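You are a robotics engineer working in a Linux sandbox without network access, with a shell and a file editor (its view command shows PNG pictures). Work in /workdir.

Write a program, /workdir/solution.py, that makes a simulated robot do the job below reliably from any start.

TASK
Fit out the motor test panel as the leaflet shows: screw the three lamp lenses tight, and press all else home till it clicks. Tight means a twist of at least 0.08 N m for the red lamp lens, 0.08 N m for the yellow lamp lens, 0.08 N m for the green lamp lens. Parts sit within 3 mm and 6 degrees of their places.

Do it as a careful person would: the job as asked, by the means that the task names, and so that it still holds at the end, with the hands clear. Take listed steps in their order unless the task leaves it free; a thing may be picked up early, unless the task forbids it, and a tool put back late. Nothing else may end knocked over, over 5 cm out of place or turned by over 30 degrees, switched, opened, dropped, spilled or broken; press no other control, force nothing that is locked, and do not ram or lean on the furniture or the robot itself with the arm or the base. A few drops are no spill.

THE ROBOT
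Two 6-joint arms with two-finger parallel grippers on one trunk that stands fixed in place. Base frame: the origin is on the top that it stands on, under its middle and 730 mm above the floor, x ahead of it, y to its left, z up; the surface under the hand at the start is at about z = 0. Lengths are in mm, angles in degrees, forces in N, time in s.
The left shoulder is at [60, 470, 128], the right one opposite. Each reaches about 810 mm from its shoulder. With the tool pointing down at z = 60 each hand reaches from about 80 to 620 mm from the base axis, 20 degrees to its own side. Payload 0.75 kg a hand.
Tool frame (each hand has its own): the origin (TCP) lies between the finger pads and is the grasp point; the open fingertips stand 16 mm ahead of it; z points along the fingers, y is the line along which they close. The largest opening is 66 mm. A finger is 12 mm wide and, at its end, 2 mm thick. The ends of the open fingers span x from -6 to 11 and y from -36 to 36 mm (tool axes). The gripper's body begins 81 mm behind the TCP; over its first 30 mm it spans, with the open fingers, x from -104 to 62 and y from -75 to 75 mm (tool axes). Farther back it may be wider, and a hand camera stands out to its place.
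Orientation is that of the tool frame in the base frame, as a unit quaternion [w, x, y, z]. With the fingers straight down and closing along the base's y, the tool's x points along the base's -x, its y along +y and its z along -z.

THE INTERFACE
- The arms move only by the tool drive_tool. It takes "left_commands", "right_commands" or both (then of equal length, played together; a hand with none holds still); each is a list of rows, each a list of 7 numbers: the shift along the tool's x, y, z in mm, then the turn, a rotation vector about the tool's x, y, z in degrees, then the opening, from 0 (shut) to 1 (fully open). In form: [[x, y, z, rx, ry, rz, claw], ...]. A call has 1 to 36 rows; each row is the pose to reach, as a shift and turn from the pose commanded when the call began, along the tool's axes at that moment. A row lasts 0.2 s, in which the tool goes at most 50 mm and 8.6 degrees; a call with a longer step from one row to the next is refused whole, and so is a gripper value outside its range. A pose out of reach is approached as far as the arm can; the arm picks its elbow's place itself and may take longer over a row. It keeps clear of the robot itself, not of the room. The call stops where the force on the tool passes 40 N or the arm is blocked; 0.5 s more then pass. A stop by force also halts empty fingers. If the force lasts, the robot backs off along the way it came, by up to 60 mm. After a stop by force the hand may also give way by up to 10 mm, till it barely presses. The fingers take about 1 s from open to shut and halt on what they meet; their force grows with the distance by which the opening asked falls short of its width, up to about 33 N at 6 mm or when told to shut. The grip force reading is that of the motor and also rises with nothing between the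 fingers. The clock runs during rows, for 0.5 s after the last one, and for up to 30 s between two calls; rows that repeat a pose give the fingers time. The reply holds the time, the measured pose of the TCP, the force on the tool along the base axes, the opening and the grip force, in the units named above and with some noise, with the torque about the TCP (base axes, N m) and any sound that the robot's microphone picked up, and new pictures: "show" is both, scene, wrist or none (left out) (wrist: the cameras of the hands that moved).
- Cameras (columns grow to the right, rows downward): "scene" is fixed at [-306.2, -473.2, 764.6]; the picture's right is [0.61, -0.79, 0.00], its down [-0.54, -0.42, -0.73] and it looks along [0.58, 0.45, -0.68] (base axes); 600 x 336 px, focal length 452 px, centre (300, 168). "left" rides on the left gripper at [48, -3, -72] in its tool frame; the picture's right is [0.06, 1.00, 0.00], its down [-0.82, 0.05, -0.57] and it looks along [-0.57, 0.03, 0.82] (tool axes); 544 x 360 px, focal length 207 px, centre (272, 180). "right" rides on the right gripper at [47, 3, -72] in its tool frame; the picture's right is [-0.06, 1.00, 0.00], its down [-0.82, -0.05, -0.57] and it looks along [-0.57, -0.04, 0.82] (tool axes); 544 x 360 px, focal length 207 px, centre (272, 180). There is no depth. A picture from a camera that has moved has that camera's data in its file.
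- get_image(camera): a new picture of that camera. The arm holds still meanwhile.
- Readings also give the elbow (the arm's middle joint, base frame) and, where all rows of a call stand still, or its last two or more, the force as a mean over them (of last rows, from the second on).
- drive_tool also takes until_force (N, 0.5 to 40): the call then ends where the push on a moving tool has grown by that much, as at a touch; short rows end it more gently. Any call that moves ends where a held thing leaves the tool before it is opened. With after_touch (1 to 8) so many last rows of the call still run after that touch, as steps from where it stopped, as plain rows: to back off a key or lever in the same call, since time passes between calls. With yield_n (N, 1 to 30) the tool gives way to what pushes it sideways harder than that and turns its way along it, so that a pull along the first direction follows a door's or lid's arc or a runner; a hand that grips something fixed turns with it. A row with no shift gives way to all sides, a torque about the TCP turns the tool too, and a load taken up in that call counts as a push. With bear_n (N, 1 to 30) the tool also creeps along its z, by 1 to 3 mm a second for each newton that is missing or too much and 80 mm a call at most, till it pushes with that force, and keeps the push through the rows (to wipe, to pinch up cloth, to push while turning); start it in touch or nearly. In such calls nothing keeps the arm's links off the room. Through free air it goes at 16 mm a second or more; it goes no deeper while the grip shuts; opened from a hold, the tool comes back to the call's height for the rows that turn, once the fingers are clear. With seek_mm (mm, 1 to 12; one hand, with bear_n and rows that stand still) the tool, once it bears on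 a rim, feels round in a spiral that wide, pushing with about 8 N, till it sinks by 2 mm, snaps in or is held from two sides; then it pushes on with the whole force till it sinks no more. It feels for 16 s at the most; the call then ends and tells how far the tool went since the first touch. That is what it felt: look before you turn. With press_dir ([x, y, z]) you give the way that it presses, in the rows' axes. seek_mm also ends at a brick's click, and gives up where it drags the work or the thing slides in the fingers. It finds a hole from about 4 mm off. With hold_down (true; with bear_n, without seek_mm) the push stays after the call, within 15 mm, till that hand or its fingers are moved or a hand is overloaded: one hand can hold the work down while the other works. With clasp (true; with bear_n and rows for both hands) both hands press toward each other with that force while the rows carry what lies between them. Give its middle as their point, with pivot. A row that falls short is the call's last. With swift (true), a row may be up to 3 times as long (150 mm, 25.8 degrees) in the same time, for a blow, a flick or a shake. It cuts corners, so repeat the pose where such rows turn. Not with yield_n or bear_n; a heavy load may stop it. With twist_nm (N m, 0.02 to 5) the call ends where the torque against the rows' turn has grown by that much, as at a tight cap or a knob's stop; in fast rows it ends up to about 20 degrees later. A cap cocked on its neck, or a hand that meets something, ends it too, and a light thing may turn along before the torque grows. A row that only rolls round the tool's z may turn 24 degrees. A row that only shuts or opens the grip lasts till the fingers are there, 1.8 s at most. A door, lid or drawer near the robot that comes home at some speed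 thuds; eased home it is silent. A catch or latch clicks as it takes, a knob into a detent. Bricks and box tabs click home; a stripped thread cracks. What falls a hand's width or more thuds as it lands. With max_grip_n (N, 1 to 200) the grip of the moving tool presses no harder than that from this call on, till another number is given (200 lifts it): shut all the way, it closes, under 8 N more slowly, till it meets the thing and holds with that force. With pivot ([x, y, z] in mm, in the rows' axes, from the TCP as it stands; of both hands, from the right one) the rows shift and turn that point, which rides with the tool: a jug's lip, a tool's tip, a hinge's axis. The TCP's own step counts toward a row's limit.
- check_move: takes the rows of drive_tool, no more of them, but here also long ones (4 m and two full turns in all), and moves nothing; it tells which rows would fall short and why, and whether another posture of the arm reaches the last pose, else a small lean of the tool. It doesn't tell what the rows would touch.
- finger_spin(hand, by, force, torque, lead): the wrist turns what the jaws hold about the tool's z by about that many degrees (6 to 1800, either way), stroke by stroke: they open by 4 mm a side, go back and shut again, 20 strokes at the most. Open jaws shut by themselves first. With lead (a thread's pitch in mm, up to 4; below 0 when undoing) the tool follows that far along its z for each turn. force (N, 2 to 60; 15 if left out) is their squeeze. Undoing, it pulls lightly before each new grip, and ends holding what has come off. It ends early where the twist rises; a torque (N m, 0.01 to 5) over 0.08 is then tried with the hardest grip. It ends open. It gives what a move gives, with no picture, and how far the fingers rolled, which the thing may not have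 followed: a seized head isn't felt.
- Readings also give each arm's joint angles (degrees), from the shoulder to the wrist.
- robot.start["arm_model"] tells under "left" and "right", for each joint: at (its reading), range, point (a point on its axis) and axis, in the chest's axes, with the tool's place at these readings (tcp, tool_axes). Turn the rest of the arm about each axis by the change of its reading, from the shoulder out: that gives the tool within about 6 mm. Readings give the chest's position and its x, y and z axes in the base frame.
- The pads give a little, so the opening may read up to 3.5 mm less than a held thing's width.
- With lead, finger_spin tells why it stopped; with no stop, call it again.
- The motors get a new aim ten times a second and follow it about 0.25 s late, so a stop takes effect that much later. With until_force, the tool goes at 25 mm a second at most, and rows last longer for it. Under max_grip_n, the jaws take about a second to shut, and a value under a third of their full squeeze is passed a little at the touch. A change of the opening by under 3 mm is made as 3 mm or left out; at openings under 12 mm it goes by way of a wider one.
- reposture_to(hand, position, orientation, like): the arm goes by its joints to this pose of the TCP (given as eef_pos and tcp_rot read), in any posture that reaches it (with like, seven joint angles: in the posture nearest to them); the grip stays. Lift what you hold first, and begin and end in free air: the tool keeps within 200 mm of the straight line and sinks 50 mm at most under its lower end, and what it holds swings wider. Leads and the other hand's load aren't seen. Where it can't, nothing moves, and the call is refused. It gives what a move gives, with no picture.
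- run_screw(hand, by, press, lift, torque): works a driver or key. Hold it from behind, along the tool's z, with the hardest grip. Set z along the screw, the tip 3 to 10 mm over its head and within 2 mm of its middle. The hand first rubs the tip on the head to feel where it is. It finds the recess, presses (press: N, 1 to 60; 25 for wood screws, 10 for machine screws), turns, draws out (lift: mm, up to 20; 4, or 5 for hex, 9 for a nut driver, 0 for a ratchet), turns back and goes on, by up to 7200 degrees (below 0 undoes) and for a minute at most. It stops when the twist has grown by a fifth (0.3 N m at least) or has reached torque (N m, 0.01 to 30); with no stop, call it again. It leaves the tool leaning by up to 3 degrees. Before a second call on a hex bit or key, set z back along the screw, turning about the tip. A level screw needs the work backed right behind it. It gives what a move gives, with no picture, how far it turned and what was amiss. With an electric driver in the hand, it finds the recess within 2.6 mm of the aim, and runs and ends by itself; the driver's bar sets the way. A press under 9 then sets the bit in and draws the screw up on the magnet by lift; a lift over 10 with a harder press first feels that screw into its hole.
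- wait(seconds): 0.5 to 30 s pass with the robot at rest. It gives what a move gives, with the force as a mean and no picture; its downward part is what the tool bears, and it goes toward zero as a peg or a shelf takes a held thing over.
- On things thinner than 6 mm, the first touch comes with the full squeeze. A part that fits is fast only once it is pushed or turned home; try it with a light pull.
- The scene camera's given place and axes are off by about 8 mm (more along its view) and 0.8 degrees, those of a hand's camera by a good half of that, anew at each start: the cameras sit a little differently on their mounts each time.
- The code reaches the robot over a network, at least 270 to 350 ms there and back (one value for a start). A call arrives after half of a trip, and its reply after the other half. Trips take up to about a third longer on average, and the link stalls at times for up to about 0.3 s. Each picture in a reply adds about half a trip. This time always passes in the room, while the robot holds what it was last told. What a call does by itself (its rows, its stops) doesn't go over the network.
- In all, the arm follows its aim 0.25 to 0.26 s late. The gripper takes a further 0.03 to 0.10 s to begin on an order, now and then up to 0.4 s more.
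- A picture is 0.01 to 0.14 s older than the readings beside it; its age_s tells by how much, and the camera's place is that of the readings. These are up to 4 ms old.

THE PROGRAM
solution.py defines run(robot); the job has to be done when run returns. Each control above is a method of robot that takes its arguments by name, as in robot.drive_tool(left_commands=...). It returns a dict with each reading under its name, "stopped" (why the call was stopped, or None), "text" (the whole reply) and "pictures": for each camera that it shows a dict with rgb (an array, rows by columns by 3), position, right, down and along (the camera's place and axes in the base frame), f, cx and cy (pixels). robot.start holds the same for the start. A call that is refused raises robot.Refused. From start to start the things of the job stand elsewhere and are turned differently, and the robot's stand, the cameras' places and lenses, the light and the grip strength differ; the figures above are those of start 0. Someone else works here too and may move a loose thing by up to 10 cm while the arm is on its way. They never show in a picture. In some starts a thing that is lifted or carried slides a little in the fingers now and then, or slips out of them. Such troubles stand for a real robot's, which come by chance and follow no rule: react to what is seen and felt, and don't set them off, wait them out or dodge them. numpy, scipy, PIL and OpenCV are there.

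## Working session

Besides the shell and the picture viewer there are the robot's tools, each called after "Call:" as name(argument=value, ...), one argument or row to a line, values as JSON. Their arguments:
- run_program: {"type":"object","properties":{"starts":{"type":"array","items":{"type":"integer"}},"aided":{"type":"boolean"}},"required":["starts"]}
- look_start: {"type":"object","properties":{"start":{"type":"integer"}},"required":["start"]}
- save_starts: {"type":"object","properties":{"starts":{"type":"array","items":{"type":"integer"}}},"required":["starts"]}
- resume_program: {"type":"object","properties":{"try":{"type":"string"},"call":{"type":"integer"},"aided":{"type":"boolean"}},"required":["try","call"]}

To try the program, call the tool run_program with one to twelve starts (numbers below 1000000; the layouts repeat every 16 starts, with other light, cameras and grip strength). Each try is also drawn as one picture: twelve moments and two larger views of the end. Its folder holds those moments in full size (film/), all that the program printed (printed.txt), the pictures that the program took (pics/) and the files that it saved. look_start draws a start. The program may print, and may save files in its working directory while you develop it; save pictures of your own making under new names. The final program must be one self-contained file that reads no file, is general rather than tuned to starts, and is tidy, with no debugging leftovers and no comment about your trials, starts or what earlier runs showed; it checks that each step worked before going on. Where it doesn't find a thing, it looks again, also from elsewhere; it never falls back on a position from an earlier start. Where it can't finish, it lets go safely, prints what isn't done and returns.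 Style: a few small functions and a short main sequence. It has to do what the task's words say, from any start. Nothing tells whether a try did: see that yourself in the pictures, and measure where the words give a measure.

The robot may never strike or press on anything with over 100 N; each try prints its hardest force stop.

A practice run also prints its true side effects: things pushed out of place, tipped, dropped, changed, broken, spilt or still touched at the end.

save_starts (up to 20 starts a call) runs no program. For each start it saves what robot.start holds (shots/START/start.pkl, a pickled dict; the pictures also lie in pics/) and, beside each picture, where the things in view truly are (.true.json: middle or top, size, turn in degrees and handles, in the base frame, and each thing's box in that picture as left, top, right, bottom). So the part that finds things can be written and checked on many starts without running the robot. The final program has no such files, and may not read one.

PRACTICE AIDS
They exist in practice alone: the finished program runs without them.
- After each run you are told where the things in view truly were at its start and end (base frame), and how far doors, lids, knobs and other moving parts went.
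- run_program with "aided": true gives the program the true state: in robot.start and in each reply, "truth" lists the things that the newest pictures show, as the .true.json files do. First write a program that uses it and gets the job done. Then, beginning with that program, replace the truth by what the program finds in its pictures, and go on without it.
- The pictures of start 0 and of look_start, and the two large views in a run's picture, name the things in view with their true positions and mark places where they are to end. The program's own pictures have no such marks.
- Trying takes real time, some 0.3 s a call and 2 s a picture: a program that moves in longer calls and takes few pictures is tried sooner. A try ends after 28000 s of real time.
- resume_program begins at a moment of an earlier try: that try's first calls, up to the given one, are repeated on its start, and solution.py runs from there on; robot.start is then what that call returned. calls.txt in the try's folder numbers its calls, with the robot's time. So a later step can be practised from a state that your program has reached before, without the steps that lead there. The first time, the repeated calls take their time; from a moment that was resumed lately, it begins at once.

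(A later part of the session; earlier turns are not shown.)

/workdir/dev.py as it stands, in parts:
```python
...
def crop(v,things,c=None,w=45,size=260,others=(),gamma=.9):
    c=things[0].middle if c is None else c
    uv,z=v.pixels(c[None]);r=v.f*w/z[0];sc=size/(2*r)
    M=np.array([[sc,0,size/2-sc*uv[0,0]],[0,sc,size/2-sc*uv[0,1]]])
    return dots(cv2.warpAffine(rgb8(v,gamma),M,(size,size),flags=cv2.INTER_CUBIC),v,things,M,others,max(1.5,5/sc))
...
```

```bash
cd /workdir; cat src/f_hand.py; cat src/l_handle.py
```

```text
# ---------------------------------------------------------------- a hand: where it truly is, and how it is moved
FULL_GAP = 66.0
# The readings are off by six joint offsets and by a shift and turn of the arm about its shoulder.
USUAL_ERRORS = np.array([0, 0.2, 0, 0, 0.15, 0, 0, 0, 0.4, 0, -0.3, 0])
ERROR_SPREAD = np.array([0.6, 0.5, 0.5, 2.6, 1.7, 2.8, 6, 4, 1.5, 0.3, 0.4, 0.4])
STIFFNESS = np.radians([43, 265, 227, 78, 37, 10.4])  # N m for a degree that a joint is held off its command


class Trouble(Exception):
    """A step did not work out."""


def sag_and_friction(q):
    """For each joint, in degrees: how far the arm's weight bends it, and how far it trails a moving command."""
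    s, c = np.sin(np.radians(q)), np.cos(np.radians(q))
    fore_s, fore_c = np.sin(np.radians(q[1] + q[2])), np.cos(np.radians(q[1] + q[2]))
    reach = (UPPER_ARM * np.sin(np.radians(q[1] + ELBOW_BEND)) + FOREARM * fore_s + 100 * (fore_s * c[4] + fore_c * s[4] * c[3])) / 500
    sag = [0, 1.62 * reach - 0.19, 0.36, -0.41 * fore_s * s[3] * s[4], 0.33 * (fore_s * c[3] * c[4] + fore_c * s[4]), -0.07]
    return np.array(sag), np.array([0.17, 0.35 + 0.79 * abs(reach), 0.44, 0.13, 0.19, 0.28])


def pose_gap(A, B):
    """Shift and turn from pose A to pose B, in base axes."""
    return np.r_[B[:3, 3] - A[:3, 3], rotvec(B[:3, :3] @ A[:3, :3].T)]


class Hand:
    def __init__(self, robot, name):
        self.robot, self.name, self.side = robot, name, SIDE[name]
        self.errors, self.balance = USUAL_ERRORS, np.ones(3)
        self.claw, self.load, self.clicked, self.shunned, self.other = 1.0, None, False, [], None
        self.read(robot.start)
        self.lose_aim()
        self.goal = self.q
        picture = robot.start['pictures'][name]
        camera = squared(pose(np.array([picture['right'], picture['down'], picture['along']]).T, picture['position']))
        self.mount = inv(forward(self.side, self.q)) @ camera

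    def read(self, reply):
        """Take in a reply. The joint angles come rounded, so the pose reading refines them."""
        self.reply, self.gap = reply, reply[self.name + '_finger_gap']
        self.force = np.array(reply[self.name + '_contact_force'])
        heard = str(reply.get('heard'))
        self.clicked = (self.clicked or 'snap' in heard or 'click' in heard) and 'pop' not in heard
        q = np.array(reply[self.name + '_joint angles'])[[0, 1, 3, 4, 5, 6]]
        T = pose(Rotation.from_quat(np.roll(reply[self.name + '_tcp_rot'], -1)).as_matrix(), reply[self.name + '_eef_pos'])
        weights = np.array([10, 10, 10, 15, 15, 15])
        J = jacobian(self.side, q) * weights[:, None]
        self.q = q + np.linalg.solve(J.T @ J + np.eye(6) / 0.035 ** 2, J.T @ (weights * pose_gap(forward(self.side, q), T)))

    def stand(self, errors):
        return pose(p=shoulder(self.side)) @ step(errors[6:]) @ pose(p=-shoulder(self.side))

    def tool(self, q, errors=None):
        """The tool's true pose at these joint readings."""
        errors = self.errors if errors is None else errors
        return self.stand(errors) @ forward(self.side, q + errors[:6])

    def joints(self, T):
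        return inverse(self.side, inv(self.stand(self.errors)) @ T) - self.errors[:6]

    @property
    def T(self):
        return self.tool(self.q)

    def find_mount(self, views):
        """Find how the camera truly sits on the hand, from where the fingers show in its pictures."""
        bare, fingers = [View(view.picture, self.mount) for view in views], finger_shape(round(views[0].gap))
        tries = [fit(fingers, pose(p=self.mount[:3, :3] @ off), bare, (3, 3, 7, 0.3, 0.3, 0.3), self.mount, (16, 12, 8, 5, 3, 2), spacing=8,
                     expected=np.eye(4)) for off in itertools.product((-9, -3, 3, 9), (-9, -3, 3, 9), (-20, -10, 0, 10, 20))]
        best = max(tries, key=lambda found: found.match)
        if best.match < 0.5:
            raise Trouble(f'the {self.name} camera does not show the fingers clearly')
        self.mount = inv(best.T) @ self.mount

    def view(self, picture, q, gap):
        tool = self.tool(q)
        view = View(picture, tool @ self.mount, [Thing(finger_shape(round(gap)), tool)], self.balance)
        view.hand, view.q, view.gap = self, q, gap
        return view

    def renewed(self, view):
        """An earlier view, placed by what is now known about the arm."""
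        return self.view(view.picture, view.q, view.gap)

    def look(self):
        """The view from here: the picture that came with the last move, or else a new one."""
        pictures = self.reply.pop('pictures', None) or self.robot.get_image(camera=self.name)['pictures']
        return self.view(pictures[self.name], self.q, self.gap)

    def lose_aim(self):
        """Rows count from the last command. At the start, and after a stop of either arm, that can only be guessed."""
        self.aim, self.aim_known = forward(self.side, self.q - sag_and_friction(self.q)[0]), False

    def anchor(self):
        """Make the last command a known one, by sending the arm to where it is."""
        self.lose_aim()
        turn = np.roll(Rotation.from_matrix(self.aim[:3, :3]).as_quat(), 1)
        with contextlib.suppress(self.robot.Refused):
            self.read(self.robot.reposture_to(hand=self.name, position=self.aim[:3, 3].tolist(), orientation=turn.tolist(),
                                              like=list(self.reply[self.name + '_joint angles'])))
            self.aim_known = not self.reply['stopped']

    def play(self, poses, show='none'):
        """Command poses as rows, in as many calls as that takes. Returns why the robot stopped, if it did."""
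        while poses:
            rows = [[*unstep(inv(self.aim) @ T).tolist(), self.claw] for T in poses[:36]]
            count = next((k for k, row in enumerate(rows) if np.linalg.norm(row[3:6]) > 166), len(rows))
            count = count if count == len(poses) else max(1, min(count, len(poses) - 5))
            self.read(self.robot.drive_tool(**{self.name + '_commands': rows[:count]}, show=show if count == len(poses) else 'none'))
            self.aim, poses = poses[count - 1], poses[count:]
            if self.reply['stopped'] or 'out of reach' in self.reply['text']:
                self.lose_aim()
                self.other.lose_aim()
                return self.reply['stopped'] or 'a pose is out of reach'

    def send(self, commands, show='none'):
        """Play joint commands, with rows between them where they lie too far apart."""
        poses = []
        for last, T in itertools.pairwise([self.aim, *forward(self.side, np.array(commands))]):
            gap = pose_gap(last, T)
            count = int(max(np.linalg.norm(gap[:3]) / 49, np.linalg.norm(gap[3:]) / 8.4)) + 1
            poses += [between(last, T, (k + 1) / count) for k in range(count)]
        return self.play(poses, show)

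    def roll(self, by, stride=16):
        """Turn the hand about its own axis, clockwise as seen from behind. Returns the twist that resists it then:
        the mean of the torque reading and of what the wrist's lag tells."""
        stopped = self.play([self.aim @ pose(rot(turn * Z)) for turn in np.linspace(0, by, int(abs(by) / stride) + 2)[1:]])
        if stopped:
            raise Trouble(f'the {self.name} hand was stopped: {stopped}')
        lag = self.side * (self.q - inverse(self.side, self.aim))[5] - sag_and_friction(self.q)[1][5]
        return (lag * STIFFNESS[5] - self.T[:3, 2] @ self.reply[self.name + '_torque']) / 2

    def fly(self, route, gap=None, show='none'):
        """Move through free air."""
        if not self.aim_known:
            self.anchor()
        self.drive(route, 200, gap, show)

    def drive(self, route, speed, gap=None, show='none'):
        """Pass through joint positions, leading each joint by its sag and friction, and come to rest without strain."""
        self.claw = self.claw if gap is None else float(np.clip(gap / FULL_GAP, 0, 1))
        commands = []
        for a, b in zip([self.q, *route], route):
            moves = np.array([pose_gap(*pair) for pair in itertools.pairwise(forward(self.side, np.linspace(a, b, 7)))])
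            count = int(max(np.linalg.norm(moves, axis=1).sum() / speed * 5, np.linalg.norm(moves[:, 3:], axis=1).sum() / 7.4)) + 1
            for q in np.linspace(a, b, count + 1)[1:]:
                sag, friction = sag_and_friction(q)
                commands.append(q - sag + friction * np.clip((b - a) / 0.05, -1, 1))
        stopped = self.send(commands + commands[-1:] * 2 + [q - sag], show)
        if stopped:
            raise Trouble(f'the {self.name} hand was stopped: {stopped}')

    def line(self, T, speed=100, **options):
        """Go straight to a pose."""
        count = int(np.linalg.norm(pose_gap(self.T, T)) / (speed / 5.2)) + 1
        self.drive([self.joints(between(self.T, T, (k + 1) / count)) for k in range(count)], speed, **options)

    def push(self, T, force, through=None, circle=0):
        """Push straight down through a point, at the hand's present height over T; with circle, feel round meanwhile.
        The joints are springs, so each is commanded past its place by as much as its share of the load bends it."""
        T = shifted(T, (self.T[2, 3] - T[2, 3]) * Z)
        q = self.joints(T)
        J, (sag, friction) = jacobian(self.side, q), sag_and_friction(q)
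        lever = np.zeros(3) if through is None else through - T[:3, 3]
        bend = J.T @ np.r_[np.degrees(-Z), np.cross(lever, -Z)] * force / 1000 / STIFFNESS
        bend += 0.6 * friction * np.clip(np.linalg.solve(J, np.r_[-Z, 0, 0, 0]) / 0.05, -1, 1) * min(force / 3, 1)
        now = inverse(self.side, self.aim)
        commands = list(np.linspace(now, q - sag + bend, 2 + int(np.abs(q - sag + bend - now).max() / 0.8))[1:])
        for turn in np.radians(np.arange(0, 721, 45) if circle else []):
            out, on = (np.linalg.solve(J, np.r_[np.cos(a), np.sin(a), 0, 0, 0, 0]) for a in (turn, turn + 1.2))
            lead = friction * (1, 0.5, 0.5, 1, 1, 1) * np.clip(on / 0.1, -1, 1)
            commands.append(q - sag + bend + circle * min(1, 0.4 + turn / 8) * out + lead)
        return self.send(commands + [q - sag + bend] * 3)

    def settle(self, T, within, tries=5):
        """Correct small misses until the tool is this close to its place, seen from above.
        A miss that stays means that the command lies elsewhere than it is taken to."""
        for attempt in range(tries):
            miss = pose_gap(T, self.T)[:3]
            if np.linalg.norm(miss * (1, 1, 0.4)) < within:
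                return
            if attempt:
                self.aim = shifted(self.aim, np.clip(miss * (0.5, 0.5, 0.2), -1, 1))
            self.line(T)

    def set_gap(self, gap, squeeze=200):
        """Move the fingers alone."""
        self.claw = float(np.clip(gap / FULL_GAP, 0, 1))
        self.read(self.robot.drive_tool(**{self.name + '_commands': [[0, 0, 0, 0, 0, 0, self.claw]] * 2}, max_grip_n=squeeze))

    def setbacks_near(self, qs):
        """For each joint position, how often something went wrong close to it."""
        return sum(np.abs(qs - q).max(-1) < 15 for q in self.shunned)

    def holds(self, width):
        """Whether the shut fingers stand as far apart as on a thing of this width."""
        return width - 5 < self.gap < width + 3


# ---------------------------------------------------------------- taking up and putting down
class Load(Thing):
    """A part in the fingers: its pose in the tool's axes, and the pictures that show it lying so."""

    def __init__(self, part, T, width):
        super().__init__(part.shape, T)
        self.part, self.width, self.views, self.tries_left = part, width, [], 3


def miss(bench, part, views):
    """A part is not where it was taken to be; it may show elsewhere in the same views."""
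    part.state = 'lost'
    bench.find_lost(views)
    raise Trouble(f'the {part.kind.name} is not where it was')


def locate(bench, part):
    """Look closely at a part and at its neighbours."""
    views = look_at(bench, part.middle)
    bench.follow_boards(views)
    place = apply(part.T, part.shape[0].middle)
    found = search(part.kind, place, bench.floor(place), views, bench.things(part), [part.T]) if views else Fit(part.T)
    note('locate', part.kind.name, found.match, found.count, apply(found.T, part.shape.middle), angle(found.T[:3, 2], Z), apply(found.T, part.shape.middle) - part.middle, views=views, things=[Thing(part.shape, found.T)])
    if not bench.believes(part.kind, found, views):
        bench.false_finds.append((part.kind, part.middle))
        miss(bench, part, views)
    part.T = rested(part.shape, found.T)
    for other in bench.standing(part):
        if other.state == 'loose' and np.linalg.norm(other.middle - part.middle) < 110:
            found = fit_part(other.kind, other.T, views, bench.things(other), (4, 4, 1.5, 5, 5, 10))
            other.T = rested(other.shape, found.T) if found.match > 0.6 and found.count > 60 else other.T


def has_slid(stays, slid, fall):
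    """Whether a part fits clearly better in a new place in the fingers. Less is asked if it went the way that things fall."""
    better = slid.score > stays.score + (0 if slid.match > stays.match + 0.15 else 25)
    return better and slid.match > (0.5 if angle(fall, -Z) < 35 else 0.66)


def look_in_hand(hand, view):
    """Fit the held part to a view from the hand's own camera. Earlier views count too, unless it has slid since.
    Returns whether it can be made out at all; if not, it has swung or twisted in the fingers."""
    load = hand.load
    if not hand.holds(load.width):
        raise Trouble(f'the {load.part.kind.name} is not held as it was')
    new = View(view.picture, hand.mount, [Thing(finger_shape(round(load.width)), np.eye(4))], hand.balance)
    sight = unit(load.middle - hand.mount[:3, 3])
    frame = pose(rot(angle(Z, sight) * unit(np.cross(Z, sight))), 8 * Z)
    swing = 0 if load.part.kind in LENSES else 18  # a lens mirrors its surroundings, so its tilt can't be read from its outline

    def fitted(guesses, views, spread, reaches=(10, 7, 5, 3, 2, 2)):
        tries = [fit(load.shape, T, views, spread, frame, reaches, spacing=4, grow=1) for T in guesses]
        return max(tries, key=lambda found: found.score - 0.3 * abs(rotvec(found.T @ inv(load.T))[1]))

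    slides = [pose(rot(turn * Y), (x, 0, z + 10)) @ pose(p=-10 * Z)
              for x, z, turn in itertools.product((-5, 5), (-5, 5), {-swing, 0, swing})]
    slid = fitted([T @ load.T for T in [np.eye(4), *slides]], [new], (3, 0.7, 3, 2, 1 + swing / 4, 2))
    if load.part.kind.stands:
        slid = fitted([slid.T @ pose(rot(turn * Z)) for turn in (0, 90, -90)], [new], (3, 0.7, 3, 2, 5, 2))
    kept = fitted([load.T], load.views + [new], (2, 0.7, 0.1, 2, 1 + swing / 4, 2))
    stays = fitted([kept.T], [new], [0.01] * 6, [2])
    note('in hand', kept.match, stays.match, stays.count, slid.match, slid.count, unstep(kept.T @ inv(load.T)), unstep(slid.T @ inv(load.T)), views=[new], things=[Thing(load.shape, kept.T)])
    if has_slid(stays, slid, hand.T[:3, :3] @ (apply(slid.T, load.shape.middle) - load.middle)):
        note('SLID', views=[new], things=[Thing(load.shape, slid.T)])
        load.T, load.views = slid.T, [new]
    elif stays.match > 0.4 or not load.views:
        load.T, load.views = kept.T, load.views[-2:] + [new]
    view.in_hand.append(Thing(load.shape, hand.T @ load.T))
    return stays.match + slid.match > (0.3 if load.part.kind in (FUSE, COVER) else 0.6) or load.part.setbacks > 3


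def pick(bench, part, hand, tool, width, gap):
    """Take a part up, after a last look at it."""
    view = look_from(bench, hand, shifted(tool, HOVER * Z), gap)
    last = fit_part(part.kind, part.T, [view], bench.things(part), (2, 2, 1, 3, 3, 5))
    moved = apply(last.T, part.shape.middle) - part.middle
    note('last look', last.match, last.count, moved, views=[view], things=[Thing(part.shape, last.T)])
    if last.count > 20 and last.match < 0.3:
        miss(bench, part, [view])
    part.T, tool = last.T, shifted(tool, moved * (1, 1, 0.5))
    if np.linalg.norm(moved) > 4:
        raise Trouble(f'the {part.kind.name} has moved')
    hand.line(shifted(tool, 22 * Z))
    hand.line(tool, 60)
    if hand.T[2, 3] > tool[2, 3] + 6:
        raise Trouble(f'the fingers met something on their way to the {part.kind.name}')
    hand.settle(tool, 1.3)
    note('at grip', pose_gap(tool, hand.T), hand.force)
    hand.set_gap(0)
    note('shut', hand.gap, width, pose_gap(tool, hand.T), hand.force)
    if not hand.holds(width):
        raise Trouble(f'the grip on the {part.kind.name} missed')
    centred = shifted(inv(hand.T) @ part.T, -(inv(hand.T) @ tool)[1, 3] * Y)
    hand.load, part.state, part.turned, part.was_home = Load(part, centred, width), 'held', 0, False
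    try:
        hand.line(shifted(hand.T, HOVER * Z), show='wrist')
    except Trouble:
        if is_over(bench.panel, part.middle):  # it is fast in its socket, and must not be hauled on
            hand.load, part.state = None, 'lost'
        raise
    if not look_in_hand(hand, hand.look()):
        put_down(hand, shifted(tool, 6 * Z), gap)
        raise Trouble(f'the {part.kind.name} came up askew')


def let_go(hand, gap, state):
    """Open the fingers, and take them off the part."""
    part = hand.load.part
    part.T, part.state, hand.load = hand.T @ hand.load.T, state, None
    hand.set_gap(gap)
    hand.line(shifted(hand.T, HOVER * Z))


def put_down(hand, tool, gap):
    hand.line(shifted(tool, 11 * Z))
    hand.settle(shifted(tool, 11 * Z), 1.3)
    hand.line(shifted(tool, -1 * Z), 25)
    hand.push(tool, 2)
    hand.push(tool, 0)
    note('put down', pose_gap(tool, hand.T), hand.force)
    let_go(hand, gap, 'loose')


def easiest(bench, part, tools, width):
    """The hand and the one of these tool poses that is easiest to come down to, with the opening for it."""
    ways = [(cost + 4 * (1 + tool[2, 2]), hand, tool, gap) for hand in bench.hands
            for tool, cost, gap in zip(tools, *reach_and_room(hand, np.array(tools), width, Space(bench.things(part))))]
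    cost, *way = min(ways, key=lambda way: way[0])
    if np.isinf(cost):
        raise Trouble(f'no hand gets at the {part.kind.name}')
    return way


def touch_top(bench, part):
    """Set two fingertips on top of a part, in line with its length. Returns the hand, its pose and the point between them."""
    corners = apply(part.T, part.shape.corners)
    top, across = np.r_[part.middle[:2], corners[:, 2].max()], min(range(0, 180, 3), key=lambda yaw: np.ptp(corners @ rot(yaw * Z) @ X))
    turns = [pointing_down((0, 0, 0), across + yaw, lean) for yaw in (0, 180) for lean in (0, 12, -12, 25, -25, 40, -40)]
    hand, tool, _ = easiest(bench, part, [shifted(T, top - apply(T, (3.5, 0, 16))) for T in turns], 8)
    travel(bench, hand, shifted(tool, HOVER * Z), 18)
    hand.line(shifted(tool, 8 * Z))
    hand.settle(shifted(tool, 8 * Z), 1)
    hand.line(shifted(tool, -3 * Z), 20)
    return hand, tool, top


def drag_clear(bench, part):
    """Draw a hemmed-in part toward the open, with the fingertips on its top."""
    space, points = Space(bench.things(part)), apply(part.T, skin(part.shape.corners, 4))

    def in_the_way(way):
        return sum(weight * np.maximum(-2 - space.above(points + share * way, margin), 0).sum()
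                   for share, margin, weight in ((0.3, 0, 1), (0.6, 0, 1), (1, 0, 1), (1, 2, 0.1)))

    way = min((20 * rot(turn * Z) @ X for turn in bench.chance.permutation(range(0, 360, 15))), key=in_the_way)
    hand, tool, top = touch_top(bench, part)
    for share, force in ((0, 4), (1, 4), (1, 0)):
        hand.push(shifted(tool, share * way), force, top + share * way)
        note('drag', way, pose_gap(tool, hand.T), hand.force)
    part.T = shifted(part.T, (hand.T - tool)[:3, 3] * (1, 1, 0))
    hand.line(shifted(hand.T, HOVER * Z))
```

```bash
cd /workdir; cat src/d_parts.py | head -130; ls runs/019_start130/pics/*.png | wc -l; grep -h "truly, at the end" -r runs/*/ 2>/dev/null | head -1 | cut -c1-200; ls runs/017_start106
```

```text
# ---------------------------------------------------------------- the things of the job
def pins(places):
    return [Piece(lathe([(2, 0), (2, -8), (1, -9)], at, 8), 'brass') for at in places]


def holes(places, z):
    return [Piece(lathe([(2.15, z)], at, 12), 'dark', Z) for at in places]


# Panel and boards have their axes as seen from the robot: x away from it, y to the left, z up from the table.
PANEL_TOP, SOCKET_TOP, FUSE_BASE_TOP, LAMP_DISC_TOP = 33.1, 43.4, 38.6, 36.9
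LINK_PLACES = [(0, -35), (0, -70), (0, -105)]
RELAY_PLACES = [(72, -35), (72, -100)]
FUSE_PLACES = [(0, 38), (0, 74), (0, 110)]
LAMP_PLACES = [(-72, 75), (-72, 0), (-72, -75)]
RING_PLACES = [(72, 105), (72, 45)]
LINK_PINS, RELAY_PINS = np.array([(-9.5, 0), (9.5, 0)]), np.array([(9, 0), (-7, 9), (-7, -9)])
BOARD_TOP, NEST_TOP = 9.0, 20.0
NESTS, LINK_HOLDERS = [(60, -75), (-10, -75)], [(60, 85), (60, 45), (60, 5)]


def panel_shape():
    pieces = [Piece(box((-105.1, -140.1, 2.8), (105.1, 140.1, PANEL_TOP), 3.6), 'grey'),
              Piece(block(FUSE_PLACES[1], (28.9, 50.9), [PANEL_TOP, FUSE_BASE_TOP], 1), 'dark')]
    for at in LINK_PLACES:
        pieces += [Piece(block(at, (20, 11), [PANEL_TOP, SOCKET_TOP - 0.1], 2)),
                   Piece(block(at, (20, 11), [SOCKET_TOP - 0.1], 2), 'light', Z), *holes(LINK_PINS + at, SOCKET_TOP)]
    for at in RELAY_PLACES:
        pieces += [Piece(block(at, (19.9, 19.9), [PANEL_TOP, SOCKET_TOP], 2), 'dark'), *holes(RELAY_PINS + at, SOCKET_TOP + 0.1)]
    for _, y in FUSE_PLACES:
        pieces += [Piece(block((side * x, y), half, [FUSE_BASE_TOP, 49.6]))
                   for side in (-1, 1) for x, half in ((20, (3.7, 9.9)), (27.5, (1.3, 4)))]
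    for at in LAMP_PLACES:
        pieces += [Piece(lathe([(15, LAMP_DISC_TOP)], at), 'light', Z), Piece(lathe([(15, PANEL_TOP), (15, LAMP_DISC_TOP - 0.1)], at, 16)),
                   Piece(lathe([(9.3, LAMP_DISC_TOP), (9.3, 42.7)], at, 16), 'brass'), Piece(lathe([(4, 42.7), (4, 51)], at, 8))]
    for at, r in zip(RING_PLACES, (21.35, 18.3)):
        pieces += [Piece(lathe([(r, 41.8)], at), 'light', Z), Piece(lathe([(r, PANEL_TOP), (r, 41.7)], at, 16))]
    return Shape(*pieces)


def board_shape(*fittings):
    return Shape(Piece(block((0, 0), (110, 115), [0, BOARD_TOP]), 'tan'),
                 Piece(block((-98, 0), (9, 55), [BOARD_TOP + 0.1]), 'grey', Z), *fittings)


def capacitor_shape(r, height, band, band_tint, tint, top_tint):
    return Shape(Piece(lathe([(r + 0.1, z) for z in band]), band_tint), Piece(lathe([(r - 1.6, height + 0.2)]), top_tint, Z),
                 Piece(lathe([(r - 0.5, 0), (r, 0.7), (r, height - 0.7), (r - 0.5, height)]), tint))


def relay_shape(tint, *extras):
    return Shape(Piece(box((-16.9, -16.9, 5), (16.9, 16.9, 44), 1.8), tint), Piece(box((-16.8, -16.8, 0), (16.8, 16.8, 6.1), 0.8), 'dark'),
                 Piece(block((-11, 0), (4, 12.7), [44.5]), 'white', Z), Piece(box((-17.1, -14.1, 25.3), (-17, 14.1, 34.7)), 'grey', -X),
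                 *pins(RELAY_PINS), *extras)


def lens_shape(tint):
    profile = [(12.5, 0), (13.4, 16.7), (12.9, 19), (11.6, 21.1), (9.45, 22.9), (6.7, 24.3), (3.5, 25.1), (0.7, 25.4)]
    return Shape(Piece(lathe(profile, sides=24), tint), Piece(lathe([(9.6, -0.1)], sides=24), 'dark', -Z))


@functools.lru_cache(None)
def finger_shape(gap):
    """Both fingers in the tool's axes: the blade, whose outline is known well, and the bulge behind it."""
    blade = [(-1.4, -0.1, 16), (8.5, -0.1, 16), (-1.4, 1.75, 16), (8.5, 1.75, 16), (18.5, 23.9, -34), (18.5, 5.3, -34),
             (-32.85, 8.8, -70), (-32.85, 28.8, -70), (18.5, 23.9, -70)]
    bulge = [(x, y, z) for x, z, far in [(-20, -32, 24), (18, -32, 24), (27, -40, 33), (28, -60, 36), (20, -85, 36), (-20, -85, 36)]
             for y in (12, far)]
    return Shape(*[Piece((np.array(points) + gap / 2 * Y) * (1, side, 1), tint)
                   for side in (1, -1) for points, tint in ((blade, 'dark'), (bulge, None))])


PANEL = panel_shape()
FUSE_BOARD = board_shape(*[Piece(block((x, y), (4.5, 11), [BOARD_TOP, 23])) for x in (-25, -65) for y in (5, -40, -85)])
RELAY_BOARD = board_shape(*[Piece(block(at, (21, 21), [BOARD_TOP, NEST_TOP])) for at in NESTS],
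                          *[Piece(block(at, (20, 11), [BOARD_TOP, NEST_TOP])) for at in LINK_HOLDERS],
                          *holes([pin + at for at in LINK_HOLDERS for pin in LINK_PINS], NEST_TOP + 0.1))
LEAFLET = Shape(Piece([(x, y, z) for x, z in ((-96, 0), (50, 265), (96, 0)) for y in (-210, 210)], 'white'))
TRUNK = Shape(Piece(lathe([(60, 0), (60, 400)])),
              *[Piece(lathe([(r, 0), (r, top)], (60, y))) for y in (-470, 470) for r, top in ((116, 20), (106, 142), (78, 200))])

UPRIGHT, LYING, FLAT, OVERTURNED = np.eye(3), rot(90 * Y), rot(90 * X), rot(180 * X)
ROUND, HALF_TURN, KEYED = range(0, 360, 15), (0, 180), (0,)
ALONG_X, ALONG_Y, ALONG_Z = rot(-90 * Z) @ DOWN, DOWN, FLAT  # the line along which the fingers close
LEANS = [0, 20, -20, 35, -35, 40, -40, 45, -45, 50, -50, 55, -55, 70, -70, 90, -90]


def grips(R, width, heights, leans, depths, cost=0.0):
    """Ways to hold a part, as (tool pose in its axes, width, cost). The tool is turned by R and then leans. Its pads
    close on the point of the part's axis at one of the heights, which lies so deep behind the fingertips."""
    found = []
    for (i, height), lean, depth, roll in itertools.product(enumerate(heights), leans, depths, (0, 180)):
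        turned, pad = R @ rot(lean * Y) @ rot(roll * Z), (3.5 * min(1, 6 / depth), 0, 16 - depth)
        found.append((pose(turned, height * Z - turned @ pad), width, cost + 0.1 * i + 0.6 * (1 - depth / max(depths)) ** 2))
    return found


class Kind:
    """A sort of part. Its first piece has the tint by which it is spotted. It may be found in any of the attitudes, and
    put down in the rests or on the stands. Its entry is how high over its seat it is when it first meets the socket."""

    def __init__(self, name, shape, spins, attitudes, rests, holds, seats, entry, stands=()):
        self.name, self.shape, self.attitudes, self.rests, self.entry = name, shape, attitudes, rests, entry
        self.spins = np.array([pose(rot(spin * Z)) for spin in spins])
        self.round, self.patch = len(spins) > 2, np.prod(np.sort(np.ptp(shape[0].points, axis=0))[[0, 2]])
        self.grips, self.widths, self.grip_costs = map(np.array, zip(*holds))
        self.seats, self.stands = seats, [pose(p=(*at, NEST_TOP)) for at in stands]


def seats_at(places, z, R=UPRIGHT):
    return [pose(R, (*at, z)) for at in places]


def capacitor(name, shape, place):
    width, _, height = np.ptp(shape.corners, axis=0)
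    holds = grips(ALONG_Y, width, height * np.array([0.6, 0.45, 0.75]), LEANS + [180, 135, -135], (14, 10, 6))
    holds += grips(ALONG_Z, height, [height / 2], [0], (8, 4), 2)
    return Kind(name, shape, ROUND, [LYING, UPRIGHT, OVERTURNED], [UPRIGHT, LYING], holds, seats_at([place], PANEL_TOP), 8.7)


def relay(name, shape, place):
    sides = [LYING @ rot(turn * Z) for turn in (0, 90, 180, 270)]
    holds = [grip for closing in (ALONG_X, ALONG_Y) for grip in grips(closing, 34, (25, 18, 33), LEANS, (14, 8))]
    return Kind(name, shape, KEYED, sides + [UPRIGHT], sides, holds, seats_at([place], SOCKET_TOP), 9, NESTS)


def lens(tint, place):
    holds = grips(ALONG_Y, 27, (12, 15, 9), LEANS + [180, 135, -135, 130, -130, 140, -140], (8, 5, 3))
    return Kind(tint + ' lamp lens', lens_shape(tint), ROUND, [UPRIGHT, LYING, OVERTURNED], [UPRIGHT, LYING], holds,
                seats_at([place], LAMP_DISC_TOP), 5.8)
140
calls.txt
film
film.png
n
notes.txt
pics
printed.txt
rec.pkl
solution.py
state_136.pkl
state_153.pkl
state_172.pkl
state_210.pkl
state_227.pkl
state_248.pkl
state_269.pkl
state_30.pkl
state_301.pkl
state_371.pkl
state_440.pkl
state_48.pkl
state_511.pkl
state_513.pkl
state_515.pkl
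state_517.pkl
state_519.pkl
state_521.pkl
state_523.pkl
state_525.pkl
state_65.pkl
state_98.pkl
```

```bash
cd /workdir; cat > sheet.py <<'E'
import sys,glob,os
from PIL import Image, ImageDraw
run,a,b=sys.argv[1],int(sys.argv[2]),int(sys.argv[3])
w=int(sys.argv[4]) if len(sys.argv)>4 else 272
fs=[f for f in sorted(glob.glob(f'runs/{run}/pics/*.png')) if a<=int(os.path.basename(f).split('_')[0])<=b]
h=w*360//544; n=max(1,1632//w)
W=Image.new('RGB',(w*n,h*((len(fs)+n-1)//n)))
for i,f in enumerate(fs):
    im=Image.open(f).convert('RGB').resize((w,h))
    ImageDraw.Draw(im).text((4,4),os.path.basename(f),fill=(255,255,0))
    W.paste(im,(w*(i%n),h*(i//n)))
W.save('/tmp/sheet.png'); print(len(fs))
E
python3 sheet.py 019_start130 130 330
```

```text
54
```

View /tmp/sheet.png

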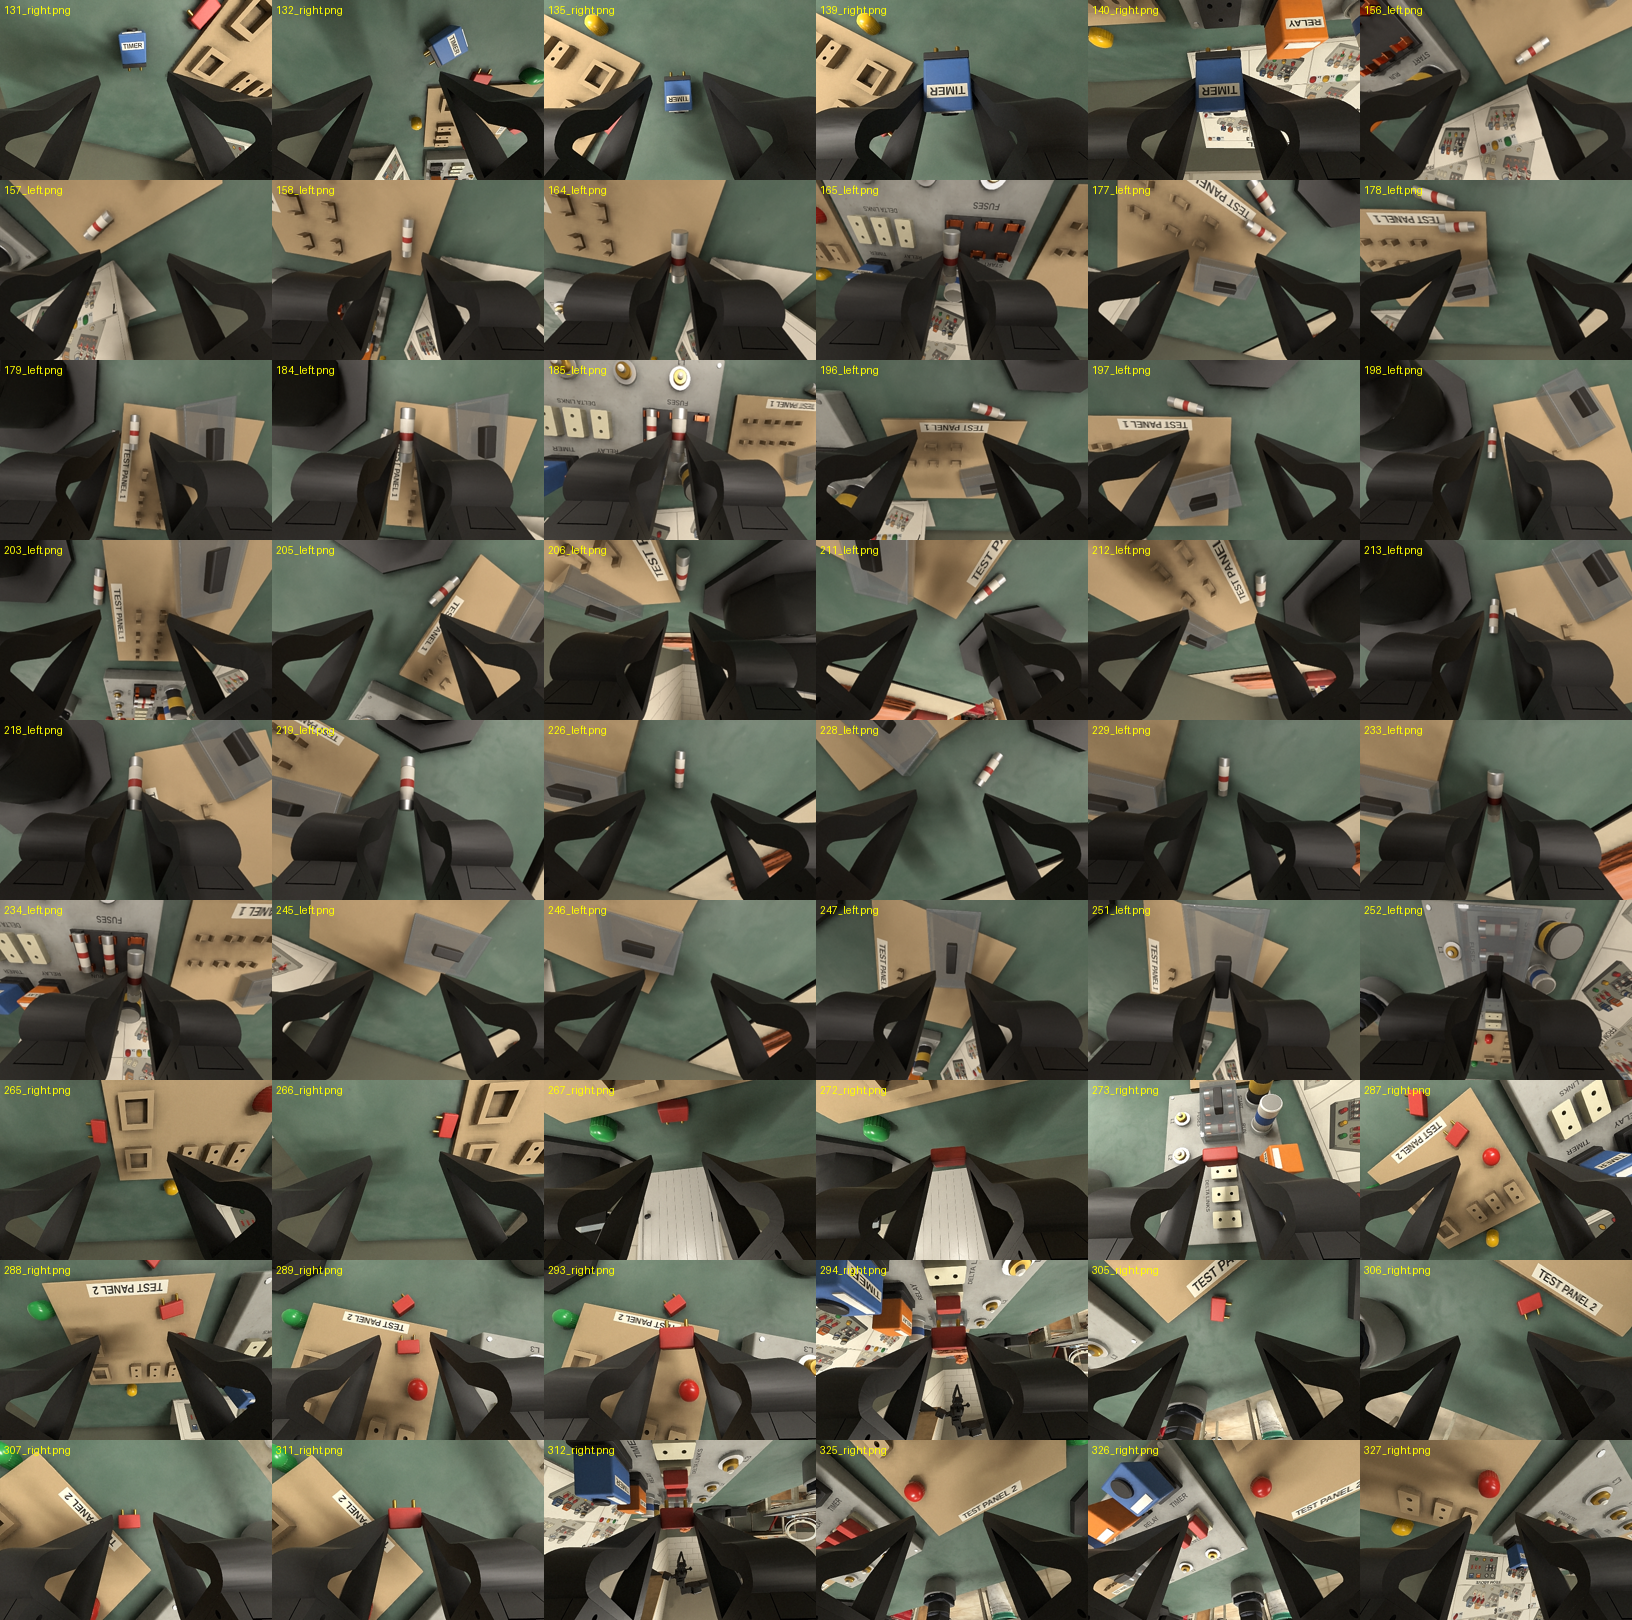

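```bash
cd /workdir; python3 - <<'E'
from PIL import Image
im=Image.open('runs/019_start130/pics/234_left.png').convert('RGB').crop((110,20,350,200)).resize((1200,900),Image.LANCZOS)
im.save('/tmp/z130.png')
E
python3 sheet.py 019_start136 130 300
```

```text
41
```

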